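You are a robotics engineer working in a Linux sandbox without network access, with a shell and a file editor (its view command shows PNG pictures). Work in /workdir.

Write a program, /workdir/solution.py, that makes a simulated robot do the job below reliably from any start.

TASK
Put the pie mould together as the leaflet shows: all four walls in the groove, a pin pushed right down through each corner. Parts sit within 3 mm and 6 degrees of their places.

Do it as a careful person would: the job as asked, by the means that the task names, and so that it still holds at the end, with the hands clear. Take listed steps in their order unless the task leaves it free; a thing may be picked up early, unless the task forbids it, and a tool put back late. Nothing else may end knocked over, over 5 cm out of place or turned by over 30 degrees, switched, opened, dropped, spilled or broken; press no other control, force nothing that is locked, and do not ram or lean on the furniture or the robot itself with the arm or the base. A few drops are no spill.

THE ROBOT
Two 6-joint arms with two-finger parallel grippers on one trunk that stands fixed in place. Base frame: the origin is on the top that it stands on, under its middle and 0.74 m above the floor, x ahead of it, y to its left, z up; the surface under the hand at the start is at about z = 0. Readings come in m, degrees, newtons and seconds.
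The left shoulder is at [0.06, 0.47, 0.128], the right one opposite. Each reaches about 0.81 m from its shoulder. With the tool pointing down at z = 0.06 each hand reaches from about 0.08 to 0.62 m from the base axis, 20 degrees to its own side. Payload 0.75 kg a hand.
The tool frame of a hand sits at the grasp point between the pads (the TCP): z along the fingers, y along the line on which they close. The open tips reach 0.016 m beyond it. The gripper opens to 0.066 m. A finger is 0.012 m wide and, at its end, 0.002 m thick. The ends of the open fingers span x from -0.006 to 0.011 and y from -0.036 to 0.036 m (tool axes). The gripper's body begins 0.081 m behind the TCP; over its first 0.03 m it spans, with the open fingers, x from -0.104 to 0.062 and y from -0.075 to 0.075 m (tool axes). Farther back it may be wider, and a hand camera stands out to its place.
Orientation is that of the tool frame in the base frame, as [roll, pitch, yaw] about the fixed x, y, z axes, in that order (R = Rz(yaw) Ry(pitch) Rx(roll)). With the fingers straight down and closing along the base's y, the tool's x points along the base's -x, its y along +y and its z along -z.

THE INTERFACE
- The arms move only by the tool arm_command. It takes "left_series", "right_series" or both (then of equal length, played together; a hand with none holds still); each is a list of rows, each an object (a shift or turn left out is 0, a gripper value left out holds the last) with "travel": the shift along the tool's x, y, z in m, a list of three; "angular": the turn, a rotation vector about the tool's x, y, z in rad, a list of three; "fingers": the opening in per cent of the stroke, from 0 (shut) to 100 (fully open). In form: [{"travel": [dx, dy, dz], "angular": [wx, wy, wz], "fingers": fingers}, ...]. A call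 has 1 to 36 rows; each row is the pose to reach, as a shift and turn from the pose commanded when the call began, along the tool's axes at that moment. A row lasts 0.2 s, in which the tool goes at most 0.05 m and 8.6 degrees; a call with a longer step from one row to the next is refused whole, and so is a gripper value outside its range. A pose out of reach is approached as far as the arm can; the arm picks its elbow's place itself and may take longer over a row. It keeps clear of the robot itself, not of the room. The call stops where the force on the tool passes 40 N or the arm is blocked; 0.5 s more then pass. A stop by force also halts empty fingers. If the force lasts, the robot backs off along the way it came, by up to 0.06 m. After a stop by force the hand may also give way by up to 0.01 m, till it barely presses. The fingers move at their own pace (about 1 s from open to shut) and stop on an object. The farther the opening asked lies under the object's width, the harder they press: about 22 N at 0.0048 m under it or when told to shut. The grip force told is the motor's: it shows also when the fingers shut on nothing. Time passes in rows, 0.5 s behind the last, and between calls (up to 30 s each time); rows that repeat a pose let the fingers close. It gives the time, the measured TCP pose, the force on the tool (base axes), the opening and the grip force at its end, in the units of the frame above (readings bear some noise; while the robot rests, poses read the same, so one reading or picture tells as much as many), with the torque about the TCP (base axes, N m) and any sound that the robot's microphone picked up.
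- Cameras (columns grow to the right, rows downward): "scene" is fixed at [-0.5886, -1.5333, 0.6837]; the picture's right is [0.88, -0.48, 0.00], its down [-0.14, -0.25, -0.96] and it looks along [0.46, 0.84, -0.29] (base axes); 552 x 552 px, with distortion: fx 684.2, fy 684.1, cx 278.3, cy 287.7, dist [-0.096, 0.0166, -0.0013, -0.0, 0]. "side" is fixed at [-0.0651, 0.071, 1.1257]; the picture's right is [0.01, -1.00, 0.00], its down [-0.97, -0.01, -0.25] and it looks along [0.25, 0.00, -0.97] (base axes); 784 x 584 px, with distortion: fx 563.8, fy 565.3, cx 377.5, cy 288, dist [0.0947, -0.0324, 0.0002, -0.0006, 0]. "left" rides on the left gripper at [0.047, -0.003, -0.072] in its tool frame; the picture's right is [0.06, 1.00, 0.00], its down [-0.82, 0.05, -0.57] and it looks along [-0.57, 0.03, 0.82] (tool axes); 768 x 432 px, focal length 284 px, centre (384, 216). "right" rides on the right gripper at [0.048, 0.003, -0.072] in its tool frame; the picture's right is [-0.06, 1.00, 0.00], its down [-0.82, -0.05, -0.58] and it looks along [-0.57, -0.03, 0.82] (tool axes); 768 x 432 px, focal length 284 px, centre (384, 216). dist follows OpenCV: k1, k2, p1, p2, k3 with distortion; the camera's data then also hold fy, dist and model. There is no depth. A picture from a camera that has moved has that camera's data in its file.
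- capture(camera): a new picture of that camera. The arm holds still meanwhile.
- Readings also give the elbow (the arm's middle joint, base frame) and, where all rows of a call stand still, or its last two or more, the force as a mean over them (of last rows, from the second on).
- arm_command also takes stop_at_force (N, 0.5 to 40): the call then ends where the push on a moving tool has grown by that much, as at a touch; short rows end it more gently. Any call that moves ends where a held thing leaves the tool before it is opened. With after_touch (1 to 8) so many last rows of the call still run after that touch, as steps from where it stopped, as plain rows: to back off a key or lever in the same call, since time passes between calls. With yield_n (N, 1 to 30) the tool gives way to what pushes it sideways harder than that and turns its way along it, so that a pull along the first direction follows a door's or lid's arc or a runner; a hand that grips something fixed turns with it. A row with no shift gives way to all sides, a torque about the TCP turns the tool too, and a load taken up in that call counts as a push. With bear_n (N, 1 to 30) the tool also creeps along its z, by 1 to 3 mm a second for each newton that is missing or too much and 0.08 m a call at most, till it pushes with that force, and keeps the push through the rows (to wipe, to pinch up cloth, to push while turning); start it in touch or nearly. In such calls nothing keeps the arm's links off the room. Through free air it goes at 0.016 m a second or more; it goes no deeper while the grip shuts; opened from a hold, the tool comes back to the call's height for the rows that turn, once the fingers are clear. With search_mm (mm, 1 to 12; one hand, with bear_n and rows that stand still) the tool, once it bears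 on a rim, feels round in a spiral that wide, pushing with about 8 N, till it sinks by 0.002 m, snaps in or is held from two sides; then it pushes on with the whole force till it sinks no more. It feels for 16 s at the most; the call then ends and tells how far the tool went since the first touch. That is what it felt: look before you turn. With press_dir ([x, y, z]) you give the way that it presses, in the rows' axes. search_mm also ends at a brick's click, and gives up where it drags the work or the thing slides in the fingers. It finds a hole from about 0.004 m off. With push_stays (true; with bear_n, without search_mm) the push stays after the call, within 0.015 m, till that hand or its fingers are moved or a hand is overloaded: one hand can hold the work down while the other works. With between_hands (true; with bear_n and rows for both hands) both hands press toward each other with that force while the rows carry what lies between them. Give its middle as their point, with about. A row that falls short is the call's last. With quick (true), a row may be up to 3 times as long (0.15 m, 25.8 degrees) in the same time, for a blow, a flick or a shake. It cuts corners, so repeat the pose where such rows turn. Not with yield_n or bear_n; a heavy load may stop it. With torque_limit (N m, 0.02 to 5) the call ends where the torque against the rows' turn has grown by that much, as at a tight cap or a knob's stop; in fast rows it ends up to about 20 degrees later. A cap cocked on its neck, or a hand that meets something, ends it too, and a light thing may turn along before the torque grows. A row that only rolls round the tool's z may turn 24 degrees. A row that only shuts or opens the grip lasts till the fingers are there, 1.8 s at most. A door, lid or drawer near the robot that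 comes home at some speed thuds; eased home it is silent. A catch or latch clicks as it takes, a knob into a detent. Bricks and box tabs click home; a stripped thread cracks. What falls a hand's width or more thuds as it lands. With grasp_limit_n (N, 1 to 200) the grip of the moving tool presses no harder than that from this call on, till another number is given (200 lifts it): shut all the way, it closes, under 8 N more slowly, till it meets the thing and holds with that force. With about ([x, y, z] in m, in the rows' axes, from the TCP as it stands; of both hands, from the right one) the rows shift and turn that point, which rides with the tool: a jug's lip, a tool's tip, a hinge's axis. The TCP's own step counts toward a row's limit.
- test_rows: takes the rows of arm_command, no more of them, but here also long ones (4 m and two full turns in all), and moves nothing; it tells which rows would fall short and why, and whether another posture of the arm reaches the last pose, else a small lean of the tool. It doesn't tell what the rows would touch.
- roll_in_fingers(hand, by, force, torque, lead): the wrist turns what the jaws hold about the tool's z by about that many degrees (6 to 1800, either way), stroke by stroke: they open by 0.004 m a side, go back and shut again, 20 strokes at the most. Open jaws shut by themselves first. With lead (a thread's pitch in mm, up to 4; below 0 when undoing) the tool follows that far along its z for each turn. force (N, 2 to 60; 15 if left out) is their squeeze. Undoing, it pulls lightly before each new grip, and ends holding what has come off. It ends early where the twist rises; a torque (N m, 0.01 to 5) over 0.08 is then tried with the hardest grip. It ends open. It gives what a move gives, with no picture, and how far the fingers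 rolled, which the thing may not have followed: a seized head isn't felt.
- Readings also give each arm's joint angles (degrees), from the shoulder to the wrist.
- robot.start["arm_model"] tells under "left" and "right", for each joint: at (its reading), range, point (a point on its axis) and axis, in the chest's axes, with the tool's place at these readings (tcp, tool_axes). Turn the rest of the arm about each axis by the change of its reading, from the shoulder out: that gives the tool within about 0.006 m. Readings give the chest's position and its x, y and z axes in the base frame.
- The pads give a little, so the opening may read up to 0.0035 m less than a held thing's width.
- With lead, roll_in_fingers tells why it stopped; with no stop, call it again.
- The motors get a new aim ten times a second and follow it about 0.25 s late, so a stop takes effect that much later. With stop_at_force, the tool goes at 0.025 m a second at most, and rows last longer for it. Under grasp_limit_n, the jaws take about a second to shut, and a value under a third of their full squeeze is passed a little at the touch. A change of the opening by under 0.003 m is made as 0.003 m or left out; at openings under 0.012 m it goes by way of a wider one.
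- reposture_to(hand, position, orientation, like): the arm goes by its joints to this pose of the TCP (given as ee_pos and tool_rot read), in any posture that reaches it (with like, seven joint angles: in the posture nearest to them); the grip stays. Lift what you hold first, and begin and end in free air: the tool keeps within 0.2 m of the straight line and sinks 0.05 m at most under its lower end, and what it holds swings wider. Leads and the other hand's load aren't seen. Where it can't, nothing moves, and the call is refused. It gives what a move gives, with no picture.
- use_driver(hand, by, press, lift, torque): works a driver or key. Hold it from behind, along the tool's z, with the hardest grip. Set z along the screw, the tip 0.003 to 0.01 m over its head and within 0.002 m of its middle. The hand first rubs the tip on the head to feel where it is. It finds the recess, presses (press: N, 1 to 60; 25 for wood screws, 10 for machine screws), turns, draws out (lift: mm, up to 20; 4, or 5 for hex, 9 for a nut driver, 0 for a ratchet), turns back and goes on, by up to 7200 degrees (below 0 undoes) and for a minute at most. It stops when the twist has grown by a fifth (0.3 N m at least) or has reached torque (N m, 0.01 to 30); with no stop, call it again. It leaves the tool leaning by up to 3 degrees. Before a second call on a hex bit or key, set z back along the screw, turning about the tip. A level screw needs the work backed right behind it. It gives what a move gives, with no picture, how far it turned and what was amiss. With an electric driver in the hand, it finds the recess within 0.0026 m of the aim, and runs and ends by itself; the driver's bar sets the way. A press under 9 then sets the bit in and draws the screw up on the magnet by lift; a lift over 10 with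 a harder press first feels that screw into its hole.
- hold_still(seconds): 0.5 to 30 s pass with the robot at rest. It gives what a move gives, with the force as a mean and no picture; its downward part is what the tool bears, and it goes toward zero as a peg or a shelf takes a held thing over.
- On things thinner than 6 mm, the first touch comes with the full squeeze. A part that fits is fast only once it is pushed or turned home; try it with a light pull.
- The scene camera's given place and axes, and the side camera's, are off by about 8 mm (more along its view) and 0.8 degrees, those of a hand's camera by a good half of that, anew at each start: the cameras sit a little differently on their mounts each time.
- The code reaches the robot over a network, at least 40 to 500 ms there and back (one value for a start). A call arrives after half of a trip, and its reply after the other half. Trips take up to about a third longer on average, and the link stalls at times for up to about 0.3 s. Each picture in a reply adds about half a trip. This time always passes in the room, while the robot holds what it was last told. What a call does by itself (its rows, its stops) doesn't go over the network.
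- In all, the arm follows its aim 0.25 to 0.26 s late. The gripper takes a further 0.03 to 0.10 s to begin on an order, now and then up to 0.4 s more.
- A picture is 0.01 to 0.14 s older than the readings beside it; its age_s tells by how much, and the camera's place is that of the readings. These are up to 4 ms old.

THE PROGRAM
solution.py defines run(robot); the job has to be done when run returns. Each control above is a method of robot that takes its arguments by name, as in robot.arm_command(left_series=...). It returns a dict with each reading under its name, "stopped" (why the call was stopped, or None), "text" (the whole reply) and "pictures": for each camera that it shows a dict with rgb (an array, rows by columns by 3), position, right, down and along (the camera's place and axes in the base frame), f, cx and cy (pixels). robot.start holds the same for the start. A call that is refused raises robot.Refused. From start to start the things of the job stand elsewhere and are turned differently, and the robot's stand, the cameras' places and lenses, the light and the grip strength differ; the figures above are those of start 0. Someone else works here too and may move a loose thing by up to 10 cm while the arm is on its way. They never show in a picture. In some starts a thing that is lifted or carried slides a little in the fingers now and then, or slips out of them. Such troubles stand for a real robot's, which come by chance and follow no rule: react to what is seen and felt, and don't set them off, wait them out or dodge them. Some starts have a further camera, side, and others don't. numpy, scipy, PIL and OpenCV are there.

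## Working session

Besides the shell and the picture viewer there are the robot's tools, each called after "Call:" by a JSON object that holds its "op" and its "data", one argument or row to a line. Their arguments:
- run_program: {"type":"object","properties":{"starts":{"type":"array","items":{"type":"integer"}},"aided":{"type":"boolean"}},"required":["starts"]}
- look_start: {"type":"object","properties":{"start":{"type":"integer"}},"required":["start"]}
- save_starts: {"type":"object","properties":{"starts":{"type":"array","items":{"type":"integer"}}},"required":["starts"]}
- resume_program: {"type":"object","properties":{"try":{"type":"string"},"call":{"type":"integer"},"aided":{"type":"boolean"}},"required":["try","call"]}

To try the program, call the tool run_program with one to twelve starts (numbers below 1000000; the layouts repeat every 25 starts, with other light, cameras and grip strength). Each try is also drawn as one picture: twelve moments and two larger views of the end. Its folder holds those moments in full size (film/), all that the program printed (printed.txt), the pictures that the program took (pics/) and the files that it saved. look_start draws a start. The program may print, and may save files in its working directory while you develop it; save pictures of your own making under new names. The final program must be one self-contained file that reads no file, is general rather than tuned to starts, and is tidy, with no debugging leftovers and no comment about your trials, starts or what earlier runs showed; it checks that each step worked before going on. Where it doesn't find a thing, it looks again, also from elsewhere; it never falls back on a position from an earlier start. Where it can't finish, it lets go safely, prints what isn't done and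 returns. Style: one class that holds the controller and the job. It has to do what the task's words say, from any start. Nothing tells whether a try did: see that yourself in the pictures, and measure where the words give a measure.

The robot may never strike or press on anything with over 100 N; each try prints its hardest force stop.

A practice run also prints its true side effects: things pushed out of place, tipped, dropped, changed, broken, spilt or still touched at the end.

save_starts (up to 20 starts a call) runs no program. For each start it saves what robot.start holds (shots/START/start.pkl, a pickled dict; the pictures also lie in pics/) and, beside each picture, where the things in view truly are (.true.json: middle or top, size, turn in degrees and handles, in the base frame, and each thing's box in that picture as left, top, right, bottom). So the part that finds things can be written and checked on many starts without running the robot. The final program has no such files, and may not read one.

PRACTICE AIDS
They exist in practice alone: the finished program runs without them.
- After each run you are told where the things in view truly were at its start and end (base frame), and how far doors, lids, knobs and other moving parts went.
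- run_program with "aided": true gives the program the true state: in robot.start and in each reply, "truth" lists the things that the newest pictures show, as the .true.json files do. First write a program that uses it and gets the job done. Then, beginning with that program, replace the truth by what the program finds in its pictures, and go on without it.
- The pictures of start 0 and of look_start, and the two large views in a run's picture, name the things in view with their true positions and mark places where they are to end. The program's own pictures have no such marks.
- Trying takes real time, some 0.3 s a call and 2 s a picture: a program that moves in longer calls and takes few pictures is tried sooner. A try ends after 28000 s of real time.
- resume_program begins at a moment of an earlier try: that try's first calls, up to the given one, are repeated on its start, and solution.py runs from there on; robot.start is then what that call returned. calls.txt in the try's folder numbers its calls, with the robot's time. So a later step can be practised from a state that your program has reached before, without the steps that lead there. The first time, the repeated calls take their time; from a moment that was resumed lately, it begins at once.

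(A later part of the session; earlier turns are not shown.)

```bash
cd /workdir && cat src/a_geom.py src/e_core.py src/f_plan.py src/g_find.py
```

```text
import itertools
import math
from types import SimpleNamespace

import cv2
import numpy as np
from scipy.spatial.transform import Rotation

MM = 0.001
DEG = math.pi / 180
X, Y, Z = np.eye(3)
inv = np.linalg.inv
norm = np.linalg.norm


# ---------------------------------------------------------------- rigid motions

def turn(vector):
    return cv2.Rodrigues(np.asarray(vector, float))[0]


def turn_vector(rotation):
    return Rotation.from_matrix(rotation).as_rotvec()


def frame(position=(0, 0, 0), rotation=np.eye(3)):
    pose = np.eye(4)
    pose[:3, :3], pose[:3, 3] = rotation, position
    return pose


def level(x, y, z=0.0, yaw=0.0):
    return frame((x, y, z), turn(Z * yaw))


def motion(six):
    return frame(six[:3], turn(six[3:]))


def six_of(pose):
    return np.r_[pose[:3, 3], turn_vector(pose[:3, :3])]


HALF_TURN = level(0, 0, 0, math.pi)


def nearer(pose):
    """A pose or its half turn about its own z, whichever is turned less."""
    return max((pose, pose @ HALF_TURN), key=np.trace)


def carry(pose, points):
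    return np.asarray(points) @ pose[:3, :3].T + pose[:3, 3]


def yaw_of(pose):
    return math.atan2(pose[1, 0], pose[0, 0])


def wrap(angle, period=2 * math.pi):
    return (angle + period / 2) % period - period / 2


def spread(shift, angle):
    """Standard deviations of a motion, from millimetres and degrees."""
    return np.r_[np.broadcast_to(shift, 3) * MM, np.broadcast_to(angle, 3) * DEG]


# ---------------------------------------------------------------- the controller and the job

HANDS = ('left', 'right')
OTHER = {'left': 'right', 'right': 'left'}
STATIONS = ('base', 'wide rack', 'pin block', 'narrow rack')
STROKE, HELD_WIDTH = 0.066, (0.0012, 0.006)
JOINT_ERROR = np.radians([1.5, 1.5, 2, 2.5, 2.5, 2.5])
POSTURE_ERROR = spread(1.3, 0.7)
STATION_ERROR = spread((25, 25, 0.1), (0.05, 0.05, 5))
NUDGE, SHOVE = spread((2, 2, 0), (0, 0, 1.2)), spread((12, 12, 0), (0, 0, 4))
SLIDE = spread((1.8, 0.2, 6), (0.3, 4, 0.3))
PERCH = spread((2, 0, 0.5), (0, 0.3, 0))
LENGTHWISE = spread((15, 0, 0), 0)
FREE_LEAN = spread((1.2, 0.3, 0.15), (3.5, 0.15, 0.2))
STIR, TIPPED = 2.8 * MM, 2.6 * DEG
GROOVE_DEPTH, MOUTH_HEIGHT = (BASE_TOP - GROOVE_FLOOR) * MM, (GROOVE_FLOOR + WALL_HEIGHT - BLOCK_FLOOR) * MM

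# Where each kind of part is kept and where it belongs (a wall's y points out of the mould), and how it is handled.
KINDS = {
    'short wall': SimpleNamespace(
        store='narrow rack', slots=[level(0, s * RACK_SLOT * MM, RACK_TOP * MM) for s in (1, -1)],
        seats=[level(s * CORNER_X * MM, 0, GROOVE_FLOOR * MM, -s * math.pi / 2) for s in (1, -1)],
        play=spread((1.5, 0.5, 0.2), (1.5, 0.2, 1)), half=0.0305, grasp=(0, 0, 0.058), clear=0.05, opening=0.034, rim=0.0165, hover=0.05),
    'long wall': SimpleNamespace(
        store='wide rack', slots=[level(0, s * RACK_SLOT * MM, RACK_TOP * MM) for s in (1, -1)],
        seats=[level(0, s * CORNER_Y * MM, GROOVE_FLOOR * MM, (1 - s) * math.pi / 2) for s in (1, -1)],
        play=spread((1.5, 0.5, 0.2), (1.5, 0.2, 0.5)), half=0.0855, grasp=(-0.05, 0, 0.058), clear=0.05, opening=0.034, rim=0.0165, hover=0.092),
    'pin': SimpleNamespace(
        store='pin block', slots=[level(x * MM, 0, BLOCK_FLOOR * MM) for x in BLOCK_HOLES],
        seats=[level(a * CORNER_X * MM, b * CORNER_Y * MM, BLOCK_FLOOR * MM) for a, b in ((1, 1), (-1, -1), (1, -1), (-1, 1))],
        play=spread((1, 1, 0.2), (2, 2, 5)), grasp=(-0.0045, 0, 0.099), clear=0.035, opening=0.025, rim=0.03, hover=0.092)}
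PATIENCE, NOWHERE = 16, frame(-Z)
TILTS = np.radians([0, 10, 20])

SIDES = {'left': 1, 'right': -1}
RESTS = {hand: pointing_down((0.28, side * 0.47, 0.3)) for hand, side in SIDES.items()}
LOOKOUTS = [(hand, pointing_down((x, side * y, z), -side * yaw * DEG))
            for x, y, z, yaw in ((0.15, 0.33, 0.34, 80), (0.26, 0.48, 0.3, 100), (0.17, 0.17, 0.32, 75), (0.24, 0.28, 0.33, 25),
                                 (0.13, 0.3, 0.3, 125))
            for hand, side in SIDES.items()]


class MouldJob:
    """Keeps one joint estimate of the arms' errors and of all things' poses, and builds the mould with it."""

    def __init__(self, robot):
        self.robot = robot
        self.things, self.mean, self.cover = {}, np.zeros(0), np.zeros((0, 0))
        self.arms, self.hands, self.seated, self.mislaid = {}, {}, {}, set()
        self.backdrops = itertools.cycle(((0.45, 0.7), (0.6, 1.0), (0.35, 0.9), (0.7, 0.6)))
        for hand in HANDS:
            arm = self.arms[hand] = SimpleNamespace(load=None, opening=STROKE, tries=0)
            self.read(hand, robot.start)
            arm.aim, arm.leads = arm.q, np.outer((-1, 1), friction_band(hand, arm.q))
            self.attach(hand + ' joints', None, frame(), JOINT_ERROR)
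            self.attach(hand, hand + ' joints', frame(), POSTURE_ERROR)
            self.attach(hand + ' fingers', hand, frame(), np.zeros(6))

    # ------------------------------------------------------------ the estimate

    def attach(self, name, parent, within, sigma, model=None, pivot=None):
        """Say that a thing lies at a pose within its parent, give or take a motion about the pivot."""
        if name not in self.things:
            self.things[name] = SimpleNamespace(at=np.arange(6) + len(self.mean), model=model)
            self.mean, self.cover = np.pad(self.mean, (0, 6)), np.pad(self.cover, (0, 6))
        thing = self.things[name]
        thing.parent, thing.before = parent, within if pivot is None else pivot
        thing.after = inv(thing.before) @ within
        self.mean[thing.at] = self.cover[thing.at] = self.cover[:, thing.at] = 0
        self.doubt(name, sigma)

    def doubt(self, name, sigma):
        at = self.things[name].at
        self.cover[at, at] += sigma ** 2

    def pose(self, name, state=None):
        if name is None:
            return frame()
        state, thing = self.mean if state is None else state, self.things[name]
        if name.endswith(' joints'):
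            hand = name.split()[0]
            return forward(hand, self.arms[hand].q + state[thing.at])
        return self.pose(thing.parent, state) @ thing.before @ motion(state[thing.at]) @ thing.after

    def between(self, origin, name, state=None):
        return inv(self.pose(origin, state)) @ self.pose(name, state)

    def lineage(self, name):
        return [] if name is None else [name] + self.lineage(self.things[name].parent)

    def sensitivity(self, origin, name):
        """How the pose of a thing, seen from another, changes with the state."""
        back, slope = inv(self.between(origin, name)), np.zeros((6, len(self.mean)))
        for link in set(self.lineage(origin)) ^ set(self.lineage(name)):
            for index in self.things[link].at:
                state = self.mean.copy()
                state[index] += 1e-4
                slope[:, index] = six_of(back @ self.between(origin, name, state)) / 1e-4
        return slope

    def observe(self, view, name, group=(), least=0.33, mishaps=()):
        """Fit a thing, with a group of things that go with it, to a view; take the result in if it matches well.

        A mishap is a motion of the thing with a doubt about it, which is taken in if it explains the view clearly better."""
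        pose, slope, at = self.between(view.camera, name), self.sensitivity(view.camera, name), self.things[name].at
        members = [(self.things[member].model, self.between(name, member)) for member in (name, *group)]
        others = [(thing.model, self.between(view.camera, other)) for other, thing in self.things.items()
                  if thing.model and other != name and other not in group]
        expected = slope @ self.cover @ slope.T + np.diag(spread(0.1, 0.04) ** 2)
        result = fit(view, pose, members, others, expected)
        for shift, sigma in mishaps:
            rival = fit(view, pose @ shift, members, others, expected + (slope[:, at] * sigma ** 2) @ slope[:, at].T)
            if rival.score > result.score + 3.5 and rival.match >= least:
                self.things[name].after = self.things[name].after @ shift
                self.doubt(name, sigma)
                return self.observe(view, name, group, least)
        result.good = result.match >= least and result.seen >= 8
        if result.good:
            gain = self.cover @ slope.T @ inv(expected)
            for _ in range(3):
                self.mean += gain @ six_of(inv(self.between(view.camera, name)) @ result.pose)
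            self.cover -= gain @ (expected - result.cover) @ gain.T
        return result

    # ------------------------------------------------------------ the cameras

    def look(self, camera):
        view = make_view(self.robot.capture(camera=camera)['pictures'][camera])
        view.camera = camera + ' camera'
        if view.camera not in self.things:
            if camera in HANDS:
                mount = inv(forward(camera, self.arms[camera].q)) @ view.pose
                self.attach(view.camera, camera, mount, spread((4, 4, 9), 0.5))
            else:
                self.attach(view.camera, None, view.pose, spread((6, 6, 12), 0.8))
        return view

    def calibrate(self, hand):
        """Find how the camera sits on the hand from the outline of the open fingers, against one background or another."""
        for lookout in [RESTS[hand]] + [pose for whose, pose in LOOKOUTS if whose == hand]:
            self.park(OTHER[hand])
            self.travel(hand, lookout, STROKE)
            view = self.look(hand)
            view.blocked[:] = 0
            self.things[hand + ' fingers'].model = 'fingers'
            if self.observe(view, hand + ' fingers', least=0.5).good:
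                return
        raise RuntimeError(f'the {hand} camera does not show the fingers')

    # ------------------------------------------------------------ moving

    def read(self, hand, reply):
        arm = self.arms[hand]
        rotation = Rotation.from_euler('xyz', reply[hand + '_tool_rot'], degrees=True).as_matrix()
        arm.q = backward(hand, frame(reply[hand + '_ee_pos'], rotation))
        arm.width, arm.force = reply[hand + '_width'], np.array(reply[hand + '_force'])

    def command(self, hand, aims, opening=None):
        """Send rows of joint aims, and let the hand's own error fade with the way that it went."""
        arm, rows = self.arms[hand], []
        back, before = inv(forward(hand, arm.aim)), arm.q
        arm.opening = arm.opening if opening is None else opening
        for aim in aims:
            step = six_of(back @ forward(hand, aim)).tolist()
            rows.append({'travel': step[:3], 'angular': step[3:], 'fingers': min(100.0, 100 * arm.opening / STROKE)})
        reply = self.robot.arm_command(**{hand + '_series': rows})
        self.read(hand, reply)
        halted = reply['stopped'] or 'out of reach' in reply['text']
        arm.aim = arm.q + arm.leads.mean(0) if halted else aims[-1]
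        kept, at = math.exp(-norm(arm.q - before) / 0.8), self.things[hand].at
        self.mean[at] *= kept
        self.cover[at] *= kept
        self.cover[:, at] *= kept
        self.doubt(hand, POSTURE_ERROR * math.sqrt(1 - kept ** 2) + spread(0.05, 0.03))
        if arm.load and arm.width < HELD_WIDTH[0]:
            raise RuntimeError(f'{arm.load} has slipped out of the fingers')
        if reply['stopped']:
            raise RuntimeError(f'the {hand} arm was stopped: {reply["stopped"]}')
        return not halted

    def joints_for(self, hand, pose):
        """The joint readings at which the tool truly has a pose."""
        own = motion(self.mean[self.things[hand].at])
        return backward(hand, pose @ inv(own)) - self.mean[self.things[hand + ' joints'].at]

    def follow(self, hand, path, opening=None, free=True):
        """Go through joint readings, leading each joint by its friction. In free air, learn the leads from the miss."""
        arm, aims, joints = self.arms[hand], [self.arms[hand].aim], np.arange(6)
        anchor, lead, way = arm.q, arm.aim - arm.q, np.zeros(6, int)
        widening = friction_band(hand, path[-1]) - friction_band(hand, arm.q)
        arm.leads = arm.leads + np.outer((-1, 1), widening)
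        moved, far = np.zeros(6, bool), np.abs(path[-1] - arm.q) > 1.5 * DEG
        for q in path:
            going = np.abs(q - anchor) > 0.06 * DEG
            way, anchor, moved = np.where(going, q > anchor, way), np.where(going, q, anchor), moved | going
            lead = np.where(going, arm.leads[way, joints], lead)
            aims.extend(rows_between(hand, aims[-1], q + lead))
        calls = np.array_split(aims[1:], math.ceil((len(aims) - 1) / 36))
        if not all(self.command(hand, rows, opening) for rows in calls):
            return False
        if free and np.abs(arm.q - path[-1]).max() > 3 * DEG:
            arm.aim = arm.q + arm.leads.mean(0)
        elif free:
            band = friction_band(hand, arm.q)
            arm.leads[way, joints] = np.where(moved, arm.aim - arm.q, arm.leads[way, joints])
            middle = arm.leads[way, joints] - (2 * way - 1) * band
            arm.leads = np.where(far, middle + np.outer((-1, 1), band), arm.leads)
            drift = arm.leads.mean(0) - np.clip(arm.leads.mean(0), -2 * DEG, 2 * DEG)
            arm.aim, arm.leads = arm.aim - drift, arm.leads - drift
        return True

    def line(self, hand, goal, pace=0.02):
        """Joint readings along a straight line of the tool, at most pace apart."""
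        start = self.pose(hand)
        shift, swing = goal[:3, 3] - start[:3, 3], turn_vector(goal[:3, :3] @ start[:3, :3].T)
        return [self.joints_for(hand, frame(start[:3, 3] + share * shift, turn(share * swing) @ start[:3, :3]))
                for share in eased(max(norm(shift) / pace, norm(swing) / (6 * DEG)))]

    def miss(self, hand, goal, reach=0.0):
        """How far the tool is from a goal: the shift of a point reach beyond it, and 100 mm for each radian."""
        error = inv(goal) @ self.pose(hand)
        return norm(carry(error, Z * reach) - Z * reach) + 0.05 * norm(turn_vector(error[:3, :3]))

    def settle(self, hand, goal, within=1.0 * MM, reach=0.0, pace=0.02, opening=None):
        """Go straight to a pose in free air, and correct till the readings put the tool there."""
        for _ in range(5):
            if not self.follow(hand, self.line(hand, goal, pace), opening):
                return False
            if self.miss(hand, goal, reach) < within:
                return True
        return False

    def wrist_steps(self, hand, point):
        """The wrist's joint steps (columns) that shift a point of the tool frame along x and y, and turn the tool about z."""
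        q, now = self.arms[hand].q, self.pose(hand)
        moved = [now @ inv(forward(hand, q)) @ forward(hand, q + step) for step in np.eye(6)[3:] * 1e-4]
        return np.vstack([np.zeros((3, 3)), inv(np.array([plan_error(pose, now, point) for pose in moved]).T / 1e-4)])

    def dipped(self, hand, point, height):
        """The joint readings and the tool's pose once the shoulder alone has brought a point of the tool frame to a height."""
        q, now = self.arms[hand].q, self.pose(hand)
        place = carry(now, point)
        lowered = q + np.eye(6)[1] * (place[2] - height) / norm((place - SHOULDERS[hand])[:2])
        return lowered, now @ inv(forward(hand, q)) @ forward(hand, lowered)

    def trim(self, hand, goal, point, dip=False):
        """Bring a point of the tool frame over its place at a goal, or where a dip takes it there, by the wrist alone."""
        for tolerance in np.linspace(0.45, 1.6, 14) * MM:
            error = plan_error(self.dipped(hand, point, carry(goal, point)[2])[1] if dip else self.pose(hand), goal, point)
            if norm(error) < tolerance:
                break
            change = self.wrist_steps(hand, point) @ -error
            if np.abs(change).max() > 8 * DEG:
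                raise RuntimeError(f'the {hand} hand does not reach its place')
            self.follow(hand, [self.arms[hand].q + share * change for share in eased(0)])

    def grip(self, hand, opening, rows=4):
        self.command(hand, [self.arms[hand].aim] * rows, opening)

    # ------------------------------------------------------------ planning

    def obstacles(self, without=()):
        loads = [arm.load for arm in self.arms.values()]
        return ROBOT_PARTS + [(self.pose(name) @ SHAPES[thing.model].lean, SHAPES[thing.model].bounds, 0.0)
                              for name, thing in self.things.items()
                              if thing.model not in (None, 'fingers', 'mouth') and name not in loads and name not in without]

    def balls(self, hand):
        """The balls of a gripper and of the lower edge of what it holds."""
        arm = self.arms[hand]
        balls = hand_balls(arm.opening)
        if arm.load:
            (low, _, _), (high, _, _) = SHAPES[self.things[arm.load].model].bounds
            points = carry(self.between(hand, arm.load), np.outer(np.linspace(low, high, 9), X))
            balls = np.vstack([balls, np.c_[points, np.full(len(points), 0.025)]])
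        return balls

    def travel(self, hand, goal, opening=None):
        """Swing to a pose, over or round whatever is in the way."""
        start, end = backward(hand, self.pose(hand)), backward(hand, goal)
        length = max(norm(self.pose(hand)[:3, 3] - goal[:3, 3]) / 0.022, np.abs(end - start).max() / (6 * DEG))
        shares = np.sin(np.linspace(0, math.pi / 2, int(length * 1.3) + 4)[1:]) ** 2
        plain = np.array([forward(hand, start + share * (end - start)) for share in shares])
        arch = np.sin(shares * math.pi)[:, None] ** 0.6
        inward = (SHOULDERS[hand] - plain[:, :3, 3]) * (1, 1, 0)
        ways = [(lift, pull) for lift in (0, 0.02, 0.04, 0.07, 0.11) for pull in (0, 0.15, 0.3)]
        routes = np.array([plain] * len(ways))
        for route, (lift, pull) in zip(routes, ways):
            route[:, :3, 3] += arch * (lift * Z + pull * inward)
        costs = (crowding(routes, self.balls(hand), self.obstacles()) + strain(hand, routes)).sum(1) + np.dot(ways, (10, 3))
        return self.follow(hand, [self.joints_for(hand, pose) for pose in routes[costs.argmin()]], opening)

    def park(self, hand):
        """Bring a hand back to its own side, clear of the other's work."""
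        if self.miss(hand, RESTS[hand]) > 0.06:
            self.travel(hand, RESTS[hand])

    def awkwardness(self, hand, places, kind, obstacles, hover=None):
        """For places of a part, the cost of holding it there and above: axes for the tilt and the side are added."""
        holds = np.array([[side @ pointing_down(kind.grasp, 0, tilt) for side in (frame(), HALF_TURN)] for tilt in TILTS])
        low = places[..., None, None, :, :] @ holds
        high, balls = frame((hover or kind.hover) * Z) @ low, hand_balls(kind.opening)
        costs = strain(hand, high) + crowding(low, balls, obstacles) + crowding(high, balls, obstacles)
        return costs + TILTS[:, None] * 0.6, holds

    def choose_grasp(self, hand, part, seat):
        """The tool's pose on a part that suits both where the part is and where it goes."""
        kind, obstacles = KINDS[self.things[part].model], self.obstacles([part])
        here, holds = self.awkwardness(hand, self.pose(part), kind, obstacles, 0.105)
        there, _ = self.awkwardness(hand, self.pose('base') @ seat, kind, obstacles)
        costs = here + there.min(1, keepdims=True)
        return holds[np.unravel_index(costs.argmin(), costs.shape)]

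    def site_costs(self, sites):
        """How hard it would be to build the mould with its base at each of these poses."""
        obstacles, costs = self.obstacles(self.family('base')), 0
        for model, kind in KINDS.items():
            seated, _ = self.awkwardness(self.hands[model], sites[:, None] @ np.array(kind.seats), kind, obstacles)
            costs = costs + seated.min((2, 3)).max(1)
        return costs

    def family(self, name):
        return [name] + [other for other, thing in self.things.items() if thing.parent == name and thing.model in KINDS]

    def plan_slide(self):
        """The hand, its pose on the base's lip and the base's way to a better site; None if it lies well enough."""
        start, obstacles = self.pose('base'), self.obstacles(self.family('base'))
        best, plan = self.site_costs(start[None])[0] - 0.5, None
        if best < 0.5:
            return None
        x, y, yaw = start[0, 3], start[1, 3], yaw_of(start)
        moves = np.array([(to_x - x, to_y - y, swing) for to_x in np.arange(0.1, max(x, 0.2) + 0.01, 0.015)
                          for to_y in np.arange(-0.09, 0.091, 0.015) for swing in np.radians(np.arange(-90, 91, 10))])
        sites = np.array([level(x + dx, y + dy, 0, yaw + swing) for dx, dy, swing in moves])
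        rim = oblong(106, 51, 7, 0, step=20)[:, :3]
        rim = np.c_[np.vstack([rim, np.array([(a * 106, b * 51, 7) for a in (1, -1) for b in (1, -1)]) * MM]), np.full(len(rim) + 4, 0.016)]
        costs = self.site_costs(sites) + 3 * crowding(sites, rim, obstacles) + 3 * norm(moves[:, :2], axis=1) + 0.3 * np.abs(moves[:, 2])
        shares, allowed = np.linspace(0, 1, 37), crowding(start, rim, obstacles)
        lips = np.array([side @ pointing_down((0, -0.0435, 0.021), facing) for side in (frame(), HALF_TURN) for facing in (0, math.pi)])
        for index in np.argsort(costs)[:60]:
            dx, dy, swing = moves[index]
            for bow, timing in [(bow, timing) for bow in (0, 0.03, 0.06) for timing in (1, 0.5, 2)]:
                way = np.array([level(x + s * dx + bow * math.sin(s * math.pi), y + s * dy, 0, yaw + swing * s ** timing) for s in shares])
                cost = costs[index] + 3 * max(crowding(way, rim, obstacles).max() - allowed, 0) + 3 * bow
                for hand in [hand for hand in HANDS if cost < best and not self.arms[hand].load]:
                    held = way[:, None] @ lips
                    effort = (strain(hand, frame(0.03 * Z) @ held) + crowding(held, hand_balls(0.01), obstacles)).max(0)
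                    if cost + 0.5 * effort.min() < best:
                        best, plan = cost + 0.5 * effort.min(), (hand, lips[effort.argmin()], way)
        return plan

    # ------------------------------------------------------------ finding things

    def stock(self, station):
        """The walls that are fitted together with a rack; parts in other stations may lean, and are measured apart."""
        return self.family(station)[1:] if station.endswith('rack') else []

    def contents(self, station):
        """The shapes that make up a station, with their poses in it; a store not seen before is taken to be full."""
        if station in self.things:
            return [(self.things[name].model, self.between(station, name)) for name in self.family(station)]
        return [(station, frame())] + [(model, slot) for model, kind in KINDS.items() if kind.store == station for slot in kind.slots]

    def search(self, view, station, known, xs, ys, yaws=np.radians(np.arange(0, 180, 7.5))):
        """The best fit of a station to a view, anywhere on a grid that the known stations leave free; or None."""
        camera, slope = self.pose(view.camera), self.sensitivity(view.camera, None)
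        others = [(model, self.between(view.camera, name) @ within) for name in known for model, within in self.contents(name)]
        others += [(self.things[arm.load].model, self.between(view.camera, arm.load)) for arm in self.arms.values() if arm.load]
        tilt = math.sqrt(np.trace(slope[3:5] @ self.cover @ slope[3:5].T) / 2) / DEG
        cells, results = np.array([(x, y, 0) for x in xs for y in ys]), []
        for name in known:
            cells = cells[(np.abs(carry(inv(self.pose(name)), cells)) > SHAPES[name].bounds[1] + 0.02).any(1)]
        for place, colour in likely_places(view, camera, station, cells, yaws, 4):
            if colour > 0.35:
                ray = inv(place)[:3] @ camera[:, 3]
                height = np.r_[0, 0, 1, place[1, 3], -place[0, 3], 0] @ slope
                depth = np.r_[ray / ray[2], 0, 0, 0] * math.sqrt(height @ self.cover @ height)
                cover = np.diag(spread((10, 10, 0.5), (tilt, tilt, 5)) ** 2) + np.outer(depth, depth)
                result = fit(view, inv(camera) @ place, self.contents(station), others, cover)
                seen = camera @ result.pose
                foot = camera[:3, 3] + (seen - camera)[:3, 3] * camera[2, 3] / (camera - seen)[2, 3]
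                result.place, result.merit = level(*foot[:2], 0, yaw_of(seen)), colour + result.match
                results += [result] if result.match > 0.33 and result.seen > 40 else []
        return max(results, key=lambda result: result.merit, default=None)

    def put_on_table(self, station, place):
        """Enter a station at a place, the same way round as before, or for the first time with all its parts."""
        if station in self.things:
            place = max((place, place @ HALF_TURN), key=lambda pose: np.trace(pose[:2, :2].T @ self.pose(station)[:2, :2]))
        parts = [] if station in self.things else self.contents(station)[1:]
        self.attach(station, None, place, STATION_ERROR, station)
        for number, (model, slot) in enumerate(parts):
            part, play = f'{model} {number + 1}', KINDS[model].play
            self.attach(part, station, slot, play, model)
            self.things[part].slot, self.things[part].haunts = slot, itertools.repeat((station, slot, play))

    def views(self):
        """Views of the table: from the side camera, where there is one, and then from ever more lookouts of the hands."""
        for number, (hand, lookout) in enumerate(LOOKOUTS * 2):
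            if number % 4 == 0 and 'side' in self.robot.start['pictures']:
                yield self.look('side')
            self.park(OTHER[hand])
            self.travel(hand, lookout, None if self.arms[hand].load else STROKE)
            yield self.look(hand)

    def find(self, stations, cameras=()):
        """Look until these stations are found and these cameras have been used; be less choosy with each view."""
        missing, unused, best = list(stations), {camera + ' camera' for camera in cameras}, {}
        for hand in HANDS:
            self.park(hand)
        for count, view in enumerate(self.views()):
            known = [name for name in STATIONS if name in self.things and name not in missing]
            for name in known:
                self.observe(view, name, self.stock(name), 0.45)
            found = {name: self.search(view, name, known, np.arange(-0.1, 0.44, 0.01), np.arange(-0.5, 0.5, 0.01)) for name in missing}
            for name in sorted(filter(found.get, found), key=lambda name: -found[name].merit):
                place, least = found[name].place, max(1.3 - 0.05 * count, 0.88)
                if name in self.things and norm((self.pose(name) - place)[:2, 3]) < 0.012:
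                    least -= 0.3
                if found[name].merit > least and all(norm((self.pose(other) - place)[:2, 3]) > 0.07 for other in known):
                    self.put_on_table(name, place)
                    if self.observe(view, name, self.stock(name)).good:
                        missing.remove(name)
                        known.append(name)
            leaflet = self.search(view, 'leaflet', [], np.arange(0.3, 0.6, 0.01), np.arange(-0.35, 0.35, 0.01),
                                  np.radians(np.arange(-130, -49, 4))) if cameras else None
            if leaflet and leaflet.merit > best.get('leaflet', 0.9):
                best['leaflet'] = leaflet.merit
                self.attach('leaflet', None, leaflet.place, np.zeros(6), 'leaflet')
            unused.discard(view.camera)
            if not missing and not unused:
                return
        raise RuntimeError('not found: ' + ', '.join(missing))

    def locate(self, view, station):
        """Observe a station on arriving over it. It may have been moved meanwhile: then find it anew and start over."""
        before, group = self.pose(station), self.stock(station)
        steps = np.arange(-0.12, 0.125, 0.008)
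        found = self.search(view, station, [name for name in STATIONS if name != station], before[0, 3] + steps, before[1, 3] + steps)
        rival = found.match - 0.08 if found and found.merit > 1.15 and norm((found.place - before)[:2, 3]) > 0.015 else 0
        if self.observe(view, station, group, max(0.28, rival), [] if station == 'base' else [(frame(), SHOVE)]).good:
            return
        if found and found.merit > 1.1:
            self.put_on_table(station, found.place)
            if self.observe(view, station, group).good:
                if norm((self.pose(station) - before)[:2, 3]) < 0.015:
                    return
                raise RuntimeError(f'the {station} has been moved')
        self.mislaid.add(station)
        raise RuntimeError(f'the {station} is not where it was')
```

Call:
{"op": "run_program", "data": {
  "starts": [112],
  "aided": true
}}

```text
start 112: the program ran to its end; ended at 912 s after 488 calls; force stops 0; side effects: none; picture: runs/046_start112/film.png
truly, at the start (base frame, m): mould base middle [0.24, 0.035, 0.007], turned 118.0 degrees; short mould wall middle [0.139, 0.231, 0.052], turned 92.0 degrees; long mould wall middle [0.064, -0.212, 0.052], turned 93.0 degrees; short mould wall middle [0.079, 0.229, 0.052], turned 92.0 degrees; long mould wall middle [0.004, -0.215, 0.052], turned 93.0 degrees; corner pin middle [0.254, 0.253, 0.058], turned 95.0 degrees; corner pin middle [0.253, 0.298, 0.058], turned 95.0 degrees; corner pin middle [0.249, 0.343, 0.058], turned 95.0 degrees; corner pin middle [0.245, 0.391, 0.058], turned 95.0 degrees; pin block middle [0.249, 0.322, 0.018], turned 95.0 degrees; narrow rack middle [0.109, 0.23, 0.015], turned 92.0 degrees; wide rack middle [0.034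, -0.214, 0.015], turned 93.0 degrees
truly, at the end (base frame, m): mould base middle [0.216, 0.08, 0.007], turned 110.0 degrees; short mould wall middle [0.247, -0.007, 0.044], turned -160.0 degrees; long mould wall middle [0.251, 0.091, 0.044], turned 109.0 degrees; short mould wall middle [0.186, 0.166, 0.044], turned -161.0 degrees; long mould wall middle [0.181, 0.067, 0.044], turned 110.0 degrees; corner pin middle [0.151, 0.153, 0.058], turned 110.0 degrees; corner pin middle [0.281, 0.004, 0.058], turned 111.0 degrees; corner pin middle [0.22, 0.177, 0.058], turned 110.0 degrees; corner pin middle [0.212, -0.019, 0.058], turned 111.0 degrees; pin block middle [0.247, 0.323, 0.018], turned 96.0 degrees; narrow rack middle [0.108, 0.23, 0.015], turned 92.0 degrees
Setback: the point of pin 3 is not to be seen.
Setback: pin 4 is not home in its corner.
The mould is together.
```

```bash
cd /workdir && cat solution.py | head -20 && cat tools/inject.json && python tools/summ.py 046 && ls runs | tail -5
```

```text
import sys; sys.path.insert(0,'/workdir/tools')
from inj import *
def run(robot):
    s=Inj(robot)
    try: s.run()
    except SystemExit as e: print('EXIT',e); s.truth('','scene')
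    s.truth('')
    s.log('ELBOW',s.elbow[0],*(s.elbow[1:] if s.elbow[0]>.65 else ()))
{"126":["noside"],"131":["noside"]}
112 OK 2.5/1/1 slide 1 str 4 back 0 BAD 21 mis 0 halt 0 noent 0 leant 0 0.642 [seat_pin left pin 3 #362: the point of pin 3 is not to be seen #368] [check_pin left pin 4 #428: pin 4 is not home in its corner #431]
044_start131
044_start132
044_start133
045_start116
046_start112
```

Call:
{"op": "run_program", "data": {
  "starts": [124,125,126,127,128,129,130,131,132,133],
  "aided": true
}}

```text
start 124: the program ran to its end; ended at 867 s after 489 calls; force stops 0; side effects: none; picture: runs/047_start124/film.png
truly, at the start (base frame, m): mould base middle [0.214, 0.006, 0.007], turned -103.0 degrees; short mould wall middle [0.156, -0.266, 0.052], turned -97.0 degrees; long mould wall middle [-0.004, 0.203, 0.052], turned -73.0 degrees; short mould wall middle [0.216, -0.273, 0.052], turned -97.0 degrees; long mould wall middle [0.053, 0.221, 0.052], turned -73.0 degrees; corner pin middle [0.015, -0.113, 0.058], turned -67.0 degrees; corner pin middle [0.03, -0.156, 0.058], turned -67.0 degrees; corner pin middle [0.048, -0.197, 0.058], turned -67.0 degrees; corner pin middle [0.066, -0.241, 0.058], turned -67.0 degrees; leaflet middle [0.404, -0.013, 0.133], turned -91.0 degrees; narrow rack middle [0.186, -0.27, 0.015], turned -97.0 degrees; pin block middle [0.041, -0.177, 0.018], turned -67.0 degrees; wide rack middle [0.025, 0.212, 0.015], turned -73.0 degrees
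truly, at the end (base frame, m): mould base middle [0.165, -0.053, 0.007], turned -93.0 degrees; short mould wall middle [0.17, 0.039, 0.044], turned 177.0 degrees; long mould wall middle [0.128, -0.05, 0.044], turned -93.0 degrees; short mould wall middle [0.16, -0.145, 0.044], turned 177.0 degrees; long mould wall middle [0.202, -0.055, 0.044], turned -93.0 degrees; corner pin middle [0.123, -0.142, 0.058], turned -94.0 degrees; corner pin middle [0.206, 0.038, 0.058], turned -101.0 degrees; corner pin middle [0.197, -0.146, 0.058], turned -93.0 degrees; corner pin middle [0.133, 0.042, 0.058], turned -92.0 degrees; narrow rack middle [0.184, -0.27, 0.015], turned -97.0 degrees
Setback: pin 2 does not go down.
The mould is together.

start 125: the program ran to its end; ended at 781 s after 426 calls; force stops 0; side effects: none; picture: runs/047_start125/film.png
truly, at the start (base frame, m): mould base middle [0.159, 0.019, 0.007], turned 88.0 degrees; short mould wall middle [0.26, -0.29, 0.052], turned -61.0 degrees; long mould wall middle [0.132, 0.275, 0.052], turned -81.0 degrees; short mould wall middle [0.312, -0.261, 0.052], turned -61.0 degrees; long mould wall middle [0.191, 0.285, 0.052], turned -81.0 degrees; corner pin middle [0.042, -0.1, 0.058], turned -95.0 degrees; corner pin middle [0.035, -0.145, 0.058], turned -95.0 degrees; corner pin middle [0.031, -0.19, 0.058], turned -95.0 degrees; corner pin middle [0.027, -0.237, 0.058], turned -95.0 degrees; narrow rack middle [0.286, -0.276, 0.015], turned -61.0 degrees; wide rack middle [0.161, 0.28, 0.015], turned -81.0 degrees; leaflet middle [0.491, -0.119, 0.133], turned -94.0 degrees
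truly, at the end (base frame, m): mould base middle [0.163, -0.056, 0.007], turned 87.0 degrees; short mould wall middle [0.167, 0.035, 0.044], turned 178.0 degrees; long mould wall middle [0.126, -0.055, 0.044], turned -93.0 degrees; short mould wall middle [0.159, -0.148, 0.044], turned 178.0 degrees; long mould wall middle [0.2, -0.057, 0.044], turned -93.0 degrees; corner pin middle [0.122, -0.147, 0.058], turned -93.0 degrees; corner pin middle [0.204, 0.035, 0.058], turned -93.0 degrees; corner pin middle [0.196, -0.149, 0.058], turned -94.0 degrees; corner pin middle [0.13, 0.037, 0.058], turned -93.0 degrees; narrow rack middle [0.285, -0.276, 0.015], turned -62.0 degrees; wide rack middle [0.159, 0.28, 0.015], turned -81.0 degrees
Setback: pin 2 has slipped out of the fingers.
The mould is together.

start 126: the program ran to its end; ended at 1223 s after 681 calls; force stops 0; side effects: none; picture: runs/047_start126/film.png
truly, at the start (base frame, m): mould base middle [0.175, 0.012, 0.007], turned 36.0 degrees; short mould wall middle [0.285, -0.249, 0.052], turned -93.0 degrees; long mould wall middle [0.221, 0.307, 0.052], turned -127.0 degrees; short mould wall middle [0.345, -0.252, 0.052], turned -93.0 degrees; long mould wall middle [0.27, 0.271, 0.052], turned -127.0 degrees; corner pin middle [0.1, -0.183, 0.058], turned -106.0 degrees; corner pin middle [0.085, -0.225, 0.058], turned -106.0 degrees; corner pin middle [0.072, -0.268, 0.058], turned -106.0 degrees; corner pin middle [0.058, -0.314, 0.058], turned -106.0 degrees; leaflet middle [0.502, 0.038, 0.133], turned -95.0 degrees; narrow rack middle [0.315, -0.25, 0.015], turned -93.0 degrees; wide rack middle [0.246, 0.289, 0.015], turned -127.0 degrees; pin block middle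 [0.079, -0.248, 0.018], turned -106.0 degrees
truly, at the end (base frame, m): mould base middle [0.135, -0.033, 0.007], turned 54.0 degrees; short mould wall middle [0.189, 0.042, 0.044], turned -35.0 degrees; long mould wall middle [0.105, -0.011, 0.044], turned -126.0 degrees; short mould wall middle [0.081, -0.107, 0.044], turned -36.0 degrees; long mould wall middle [0.165, -0.054, 0.044], turned -126.0 degrees; corner pin middle [0.052, -0.085, 0.058], turned -126.0 degrees; corner pin middle [0.219, 0.02, 0.058], turned -124.0 degrees; corner pin middle [0.112, -0.128, 0.058], turned -123.0 degrees; corner pin middle [0.158, 0.064, 0.058], turned -126.0 degrees; wide rack middle [0.244, 0.291, 0.015], turned -127.0 degrees; narrow rack middle [0.314, -0.251, 0.015], turned -94.0 degrees; pin block middle [0.076, -0.262, 0.018], turned -107.0 degrees
Setback: the mouth of the corner is not to be seen.
Setback: pin 1 does not go down.
Setback: pin 1 has missed the lower knuckle.
The mould is together.

start 127: the program ran to its end; ended at 1098 s after 542 calls; force stops 0; side effects: none; picture: runs/047_start127/film.png
truly, at the start (base frame, m): mould base middle [0.244, -0.044, 0.007], turned 47.0 degrees; short mould wall middle [0.206, -0.215, 0.052], turned -91.0 degrees; long mould wall middle [0.195, 0.281, 0.052], turned -74.0 degrees; short mould wall middle [0.266, -0.216, 0.052], turned -91.0 degrees; long mould wall middle [0.253, 0.297, 0.052], turned -74.0 degrees; corner pin middle [0.011, -0.099, 0.058], turned -80.0 degrees; corner pin middle [0.016, -0.144, 0.058], turned -80.0 degrees; corner pin middle [0.024, -0.188, 0.058], turned -80.0 degrees; corner pin middle [0.032, -0.235, 0.058], turned -80.0 degrees;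 wide rack middle [0.224, 0.289, 0.015], turned -74.0 degrees; narrow rack middle [0.236, -0.215, 0.015], turned -91.0 degrees; leaflet middle [0.504, -0.111, 0.133], turned -92.0 degrees; pin block middle [0.021, -0.167, 0.018], turned -80.0 degrees
truly, at the end (base frame, m): mould base middle [0.178, -0.044, 0.007], turned 44.0 degrees; short mould wall middle [0.244, 0.021, 0.044], turned -46.0 degrees; long mould wall middle [0.153, -0.017, 0.044], turned -136.0 degrees; short mould wall middle [0.113, -0.108, 0.044], turned -46.0 degrees; long mould wall middle [0.204, -0.07, 0.044], turned -136.0 degrees; corner pin middle [0.088, -0.081, 0.058], turned -135.0 degrees; corner pin middle [0.271, -0.006, 0.058], turned -136.0 degrees; corner pin middle [0.139, -0.134, 0.058], turned -137.0 degrees; corner pin middle [0.219, 0.047, 0.058], turned -136.0 degrees; wide rack middle [0.224, 0.289, 0.015], turned -74.0 degrees; narrow rack middle [0.234, -0.216, 0.015], turned -91.0 degrees
Setback: long wall 2 does not go down into the groove.
The mould is together.

start 128: the program ran to its end; ended at 898 s after 509 calls; force stops 0; side effects: none; picture: runs/047_start128/film.png
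truly, at the start (base frame, m): mould base middle [0.195, 0.041, 0.007], turned -21.0 degrees; short mould wall middle [0.148, 0.237, 0.052], turned 73.0 degrees; long mould wall middle [0.067, -0.19, 0.052], turned 103.0 degrees; short mould wall middle [0.091, 0.255, 0.052], turned 73.0 degrees; long mould wall middle [0.009, -0.203, 0.052], turned 103.0 degrees; corner pin middle [0.263, 0.25, 0.058], turned 79.0 degrees; corner pin middle [0.274, 0.294, 0.058], turned 79.0 degrees; corner pin middle [0.283, 0.338, 0.058], turned 79.0 degrees; corner pin middle [0.292, 0.385, 0.058], turned 79.0 degrees; pin block middle [0.278, 0.318, 0.018], turned 79.0 degrees; narrow rack middle [0.12, 0.246, 0.015], turned 73.0 degrees; wide rack middle [0.038, -0.196, 0.015], turned 103.0 degrees
truly, at the end (base frame, m): mould base middle [0.16, 0.052, 0.007], turned -60.0 degrees; short mould wall middle [0.206, -0.028, 0.044], turned 30.0 degrees; long mould wall middle [0.193, 0.07, 0.044], turned 120.0 degrees; short mould wall middle [0.115, 0.132, 0.044], turned 30.0 degrees; long mould wall middle [0.129, 0.033, 0.044], turned 120.0 degrees; corner pin middle [0.083, 0.113, 0.058], turned 121.0 degrees; corner pin middle [0.238, -0.01, 0.058], turned 120.0 degrees; corner pin middle [0.147, 0.149, 0.058], turned 120.0 degrees; corner pin middle [0.174, -0.047, 0.058], turned 122.0 degrees; pin block middle [0.275, 0.321, 0.018], turned 78.0 degrees; narrow rack middle [0.118, 0.247, 0.015], turned 73.0 degrees
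The mould is together.

start 129: the program ran to its end; ended at 796 s after 439 calls; force stops 0; side effects: none; picture: runs/047_start129/film.png
truly, at the start (base frame, m): mould base middle [0.224, 0.051, 0.007], turned -63.0 degrees; short mould wall middle [0.089, 0.261, 0.052], turned 70.0 degrees; long mould wall middle [0.151, -0.222, 0.052], turned 90.0 degrees; short mould wall middle [0.032, 0.282, 0.052], turned 70.0 degrees; long mould wall middle [0.091, -0.221, 0.052], turned 90.0 degrees; corner pin middle [0.226, 0.257, 0.058], turned 75.0 degrees; corner pin middle [0.241, 0.299, 0.058], turned 75.0 degrees; corner pin middle [0.253, 0.343, 0.058], turned 75.0 degrees; corner pin middle [0.266, 0.389, 0.058], turned 75.0 degrees; pin block middle [0.246, 0.323, 0.018], turned 75.0 degrees; wide rack middle [0.121, -0.221, 0.015], turned 90.0 degrees; narrow rack middle [0.061, 0.271, 0.015], turned 70.0 degrees
truly, at the end (base frame, m): mould base middle [0.203, 0.077, 0.007], turned -81.0 degrees; short mould wall middle [0.218, -0.014, 0.044], turned -171.0 degrees; long mould wall middle [0.241, 0.082, 0.044], turned 99.0 degrees; short mould wall middle [0.189, 0.167, 0.044], turned -171.0 degrees; long mould wall middle [0.166, 0.071, 0.044], turned 99.0 degrees; corner pin middle [0.152, 0.161, 0.058], turned 98.0 degrees; corner pin middle [0.256, -0.009, 0.058], turned 101.0 degrees; corner pin middle [0.227, 0.173, 0.058], turned 99.0 degrees; corner pin middle [0.18, -0.019, 0.058], turned 99.0 degrees; pin block middle [0.245, 0.324, 0.018], turned 74.0 degrees; narrow rack middle [0.059, 0.272, 0.015], turned 70.0 degrees; wide rack middle [0.122, -0.222, 0.015], turned 89.0 degrees
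Setback: the base has been moved.
The mould is together.

start 130: the program ran to its end; ended at 1106 s after 497 calls; force stops 0; side effects: none; picture: runs/047_start130/film.png
truly, at the start (base frame, m): mould base middle [0.191, -0.005, 0.007], turned 34.0 degrees; short mould wall middle [0.007, 0.223, 0.052], turned 77.0 degrees; long mould wall middle [0.25, -0.264, 0.052], turned 100.0 degrees; short mould wall middle [-0.051, 0.237, 0.052], turned 77.0 degrees; long mould wall middle [0.191, -0.274, 0.052], turned 100.0 degrees; corner pin middle [0.32, 0.203, 0.058], turned 105.0 degrees; corner pin middle [0.311, 0.248, 0.058], turned 105.0 degrees; corner pin middle [0.3, 0.291, 0.058], turned 105.0 degrees; corner pin middle [0.288, 0.337, 0.058], turned 105.0 degrees; pin block middle [0.304, 0.27, 0.018], turned 105.0 degrees; wide rack middle [0.221, -0.269, 0.015], turned 100.0 degrees; narrow rack middle [-0.022, 0.23, 0.015], turned 77.0 degrees
truly, at the end (base frame, m): mould base middle [0.197, 0.046, 0.007], turned 52.0 degrees; short mould wall middle [0.142, -0.027, 0.044], turned 142.0 degrees; long mould wall middle [0.227, 0.024, 0.044], turned 52.0 degrees; short mould wall middle [0.254, 0.119, 0.044], turned 142.0 degrees; long mould wall middle [0.168, 0.069, 0.044], turned 52.0 degrees; corner pin middle [0.224, 0.141, 0.058], turned 53.0 degrees; corner pin middle [0.17, -0.049, 0.058], turned 52.0 degrees; corner pin middle [0.283, 0.096, 0.058], turned 52.0 degrees; corner pin middle [0.113, -0.004, 0.058], turned 52.0 degrees; pin block middle [0.303, 0.27, 0.018], turned 104.0 degrees; wide rack middle [0.218, -0.27, 0.015], turned 99.0 degrees
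The mould is together.

start 131: the program ran to its end; ended at 797 s after 429 calls; force stops 0; side effects: none; picture: runs/047_start131/film.png
truly, at the start (base frame, m): mould base middle [0.22, -0.022, 0.007], turned -34.0 degrees; short mould wall middle [0.085, 0.186, 0.052], turned 111.0 degrees; long mould wall middle [0.119, -0.235, 0.052], turned 123.0 degrees; short mould wall middle [0.029, 0.164, 0.052], turned 111.0 degrees; long mould wall middle [0.069, -0.268, 0.052], turned 123.0 degrees; corner pin middle [0.223, 0.236, 0.058], turned 82.0 degrees; corner pin middle [0.232, 0.28, 0.058], turned 82.0 degrees; corner pin middle [0.238, 0.325, 0.058], turned 82.0 degrees; corner pin middle [0.244, 0.372, 0.058], turned 82.0 degrees; pin block middle [0.233, 0.304, 0.018], turned 82.0 degrees; narrow rack middle [0.057, 0.175, 0.015], turned 111.0 degrees; wide rack middle [0.094, -0.251, 0.015], turned 123.0 degrees
truly, at the end (base frame, m): mould base middle [0.205, 0.065, 0.007], turned -103.0 degrees; short mould wall middle [0.185, -0.024, 0.044], turned 167.0 degrees; long mould wall middle [0.242, 0.056, 0.044], turned 77.0 degrees; short mould wall middle [0.227, 0.155, 0.044], turned 167.0 degrees; long mould wall middle [0.169, 0.074, 0.044], turned -103.0 degrees; corner pin middle [0.191, 0.163, 0.058], turned 77.0 degrees; corner pin middle [0.221, -0.034, 0.058], turned 78.0 degrees; corner pin middle [0.263, 0.145, 0.058], turned 77.0 degrees; corner pin middle [0.149, -0.015, 0.058], turned 76.0 degrees; pin block middle [0.23, 0.306, 0.018], turned 82.0 degrees; wide rack middle [0.088, -0.255, 0.015], turned 123.0 degrees
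The mould is together.

start 132: the program ran to its end; ended at 932 s after 467 calls; force stops 0; side effects: none; picture: runs/047_start132/film.png
truly, at the start (base frame, m): mould base middle [0.219, 0.001, 0.007], turned 167.0 degrees; short mould wall middle [0.05, 0.167, 0.052], turned 86.0 degrees; long mould wall middle [0.057, -0.182, 0.052], turned 90.0 degrees; short mould wall middle [-0.01, 0.171, 0.052], turned 86.0 degrees; long mould wall middle [-0.003, -0.182, 0.052], turned 90.0 degrees; corner pin middle [0.297, 0.144, 0.058], turned 110.0 degrees; corner pin middle [0.284, 0.187, 0.058], turned 110.0 degrees; corner pin middle [0.269, 0.229, 0.058], turned 110.0 degrees; corner pin middle [0.252, 0.274, 0.058], turned 110.0 degrees; pin block middle [0.275, 0.209, 0.018], turned 110.0 degrees; wide rack middle [0.027, -0.182, 0.015], turned 90.0 degrees; narrow rack middle [0.02, 0.169, 0.015], turned 86.0 degrees
truly, at the end (base frame, m): mould base middle [0.188, 0.062, 0.007], turned 109.0 degrees; short mould wall middle [0.219, -0.025, 0.044], turned 18.0 degrees; long mould wall middle [0.223, 0.073, 0.044], turned 109.0 degrees; short mould wall middle [0.159, 0.149, 0.044], turned 19.0 degrees; long mould wall middle [0.153, 0.05, 0.044], turned 109.0 degrees; corner pin middle [0.124, 0.136, 0.058], turned 110.0 degrees; corner pin middle [0.253, -0.014, 0.058], turned 110.0 degrees; corner pin middle [0.194, 0.16, 0.058], turned 110.0 degrees; corner pin middle [0.184, -0.038, 0.058], turned 109.0 degrees; pin block middle [0.274, 0.21, 0.018], turned 110.0 degrees
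Setback: the base is not where it was.
Setback: the base is not where it was.
The mould is together.

start 133: the program ran to its end; ended at 1048 s after 510 calls; force stops 0; side effects: none; picture: runs/047_start133/film.png
truly, at the start (base frame, m): mould base middle [0.197, 0.101, 0.007], turned -5.0 degrees; short mould wall middle [0.1, 0.272, 0.052], turned 95.0 degrees; long mould wall middle [0.072, -0.167, 0.052], turned 123.0 degrees; short mould wall middle [0.041, 0.267, 0.052], turned 95.0 degrees; long mould wall middle [0.022, -0.2, 0.052], turned 123.0 degrees; corner pin middle [0.227, 0.207, 0.058], turned 89.0 degrees; corner pin middle [0.231, 0.252, 0.058], turned 89.0 degrees; corner pin middle [0.232, 0.297, 0.058], turned 89.0 degrees; corner pin middle [0.232, 0.344, 0.058], turned 89.0 degrees; pin block middle [0.23, 0.276, 0.018], turned 89.0 degrees; wide rack middle [0.047, -0.183, 0.015], turned 123.0 degrees; narrow rack middle [0.07, 0.269, 0.015], turned 95.0 degrees
truly, at the end (base frame, m): mould base middle [0.182, 0.062, 0.007], turned 25.0 degrees; short mould wall middle [0.266, 0.1, 0.044], turned 115.0 degrees; long mould wall middle [0.167, 0.096, 0.044], turned 25.0 degrees; short mould wall middle [0.098, 0.023, 0.044], turned 114.0 degrees; long mould wall middle [0.198, 0.028, 0.044], turned 25.0 degrees; corner pin middle [0.114, -0.01, 0.058], turned 25.0 degrees; corner pin middle [0.251, 0.134, 0.058], turned -155.0 degrees; corner pin middle [0.083, 0.057, 0.058], turned 25.0 degrees; corner pin middle [0.282, 0.066, 0.058], turned -156.0 degrees; pin block middle [0.226, 0.279, 0.018], turned 89.0 degrees; narrow rack middle [0.071, 0.269, 0.015], turned 95.0 degrees
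The mould is together.
```

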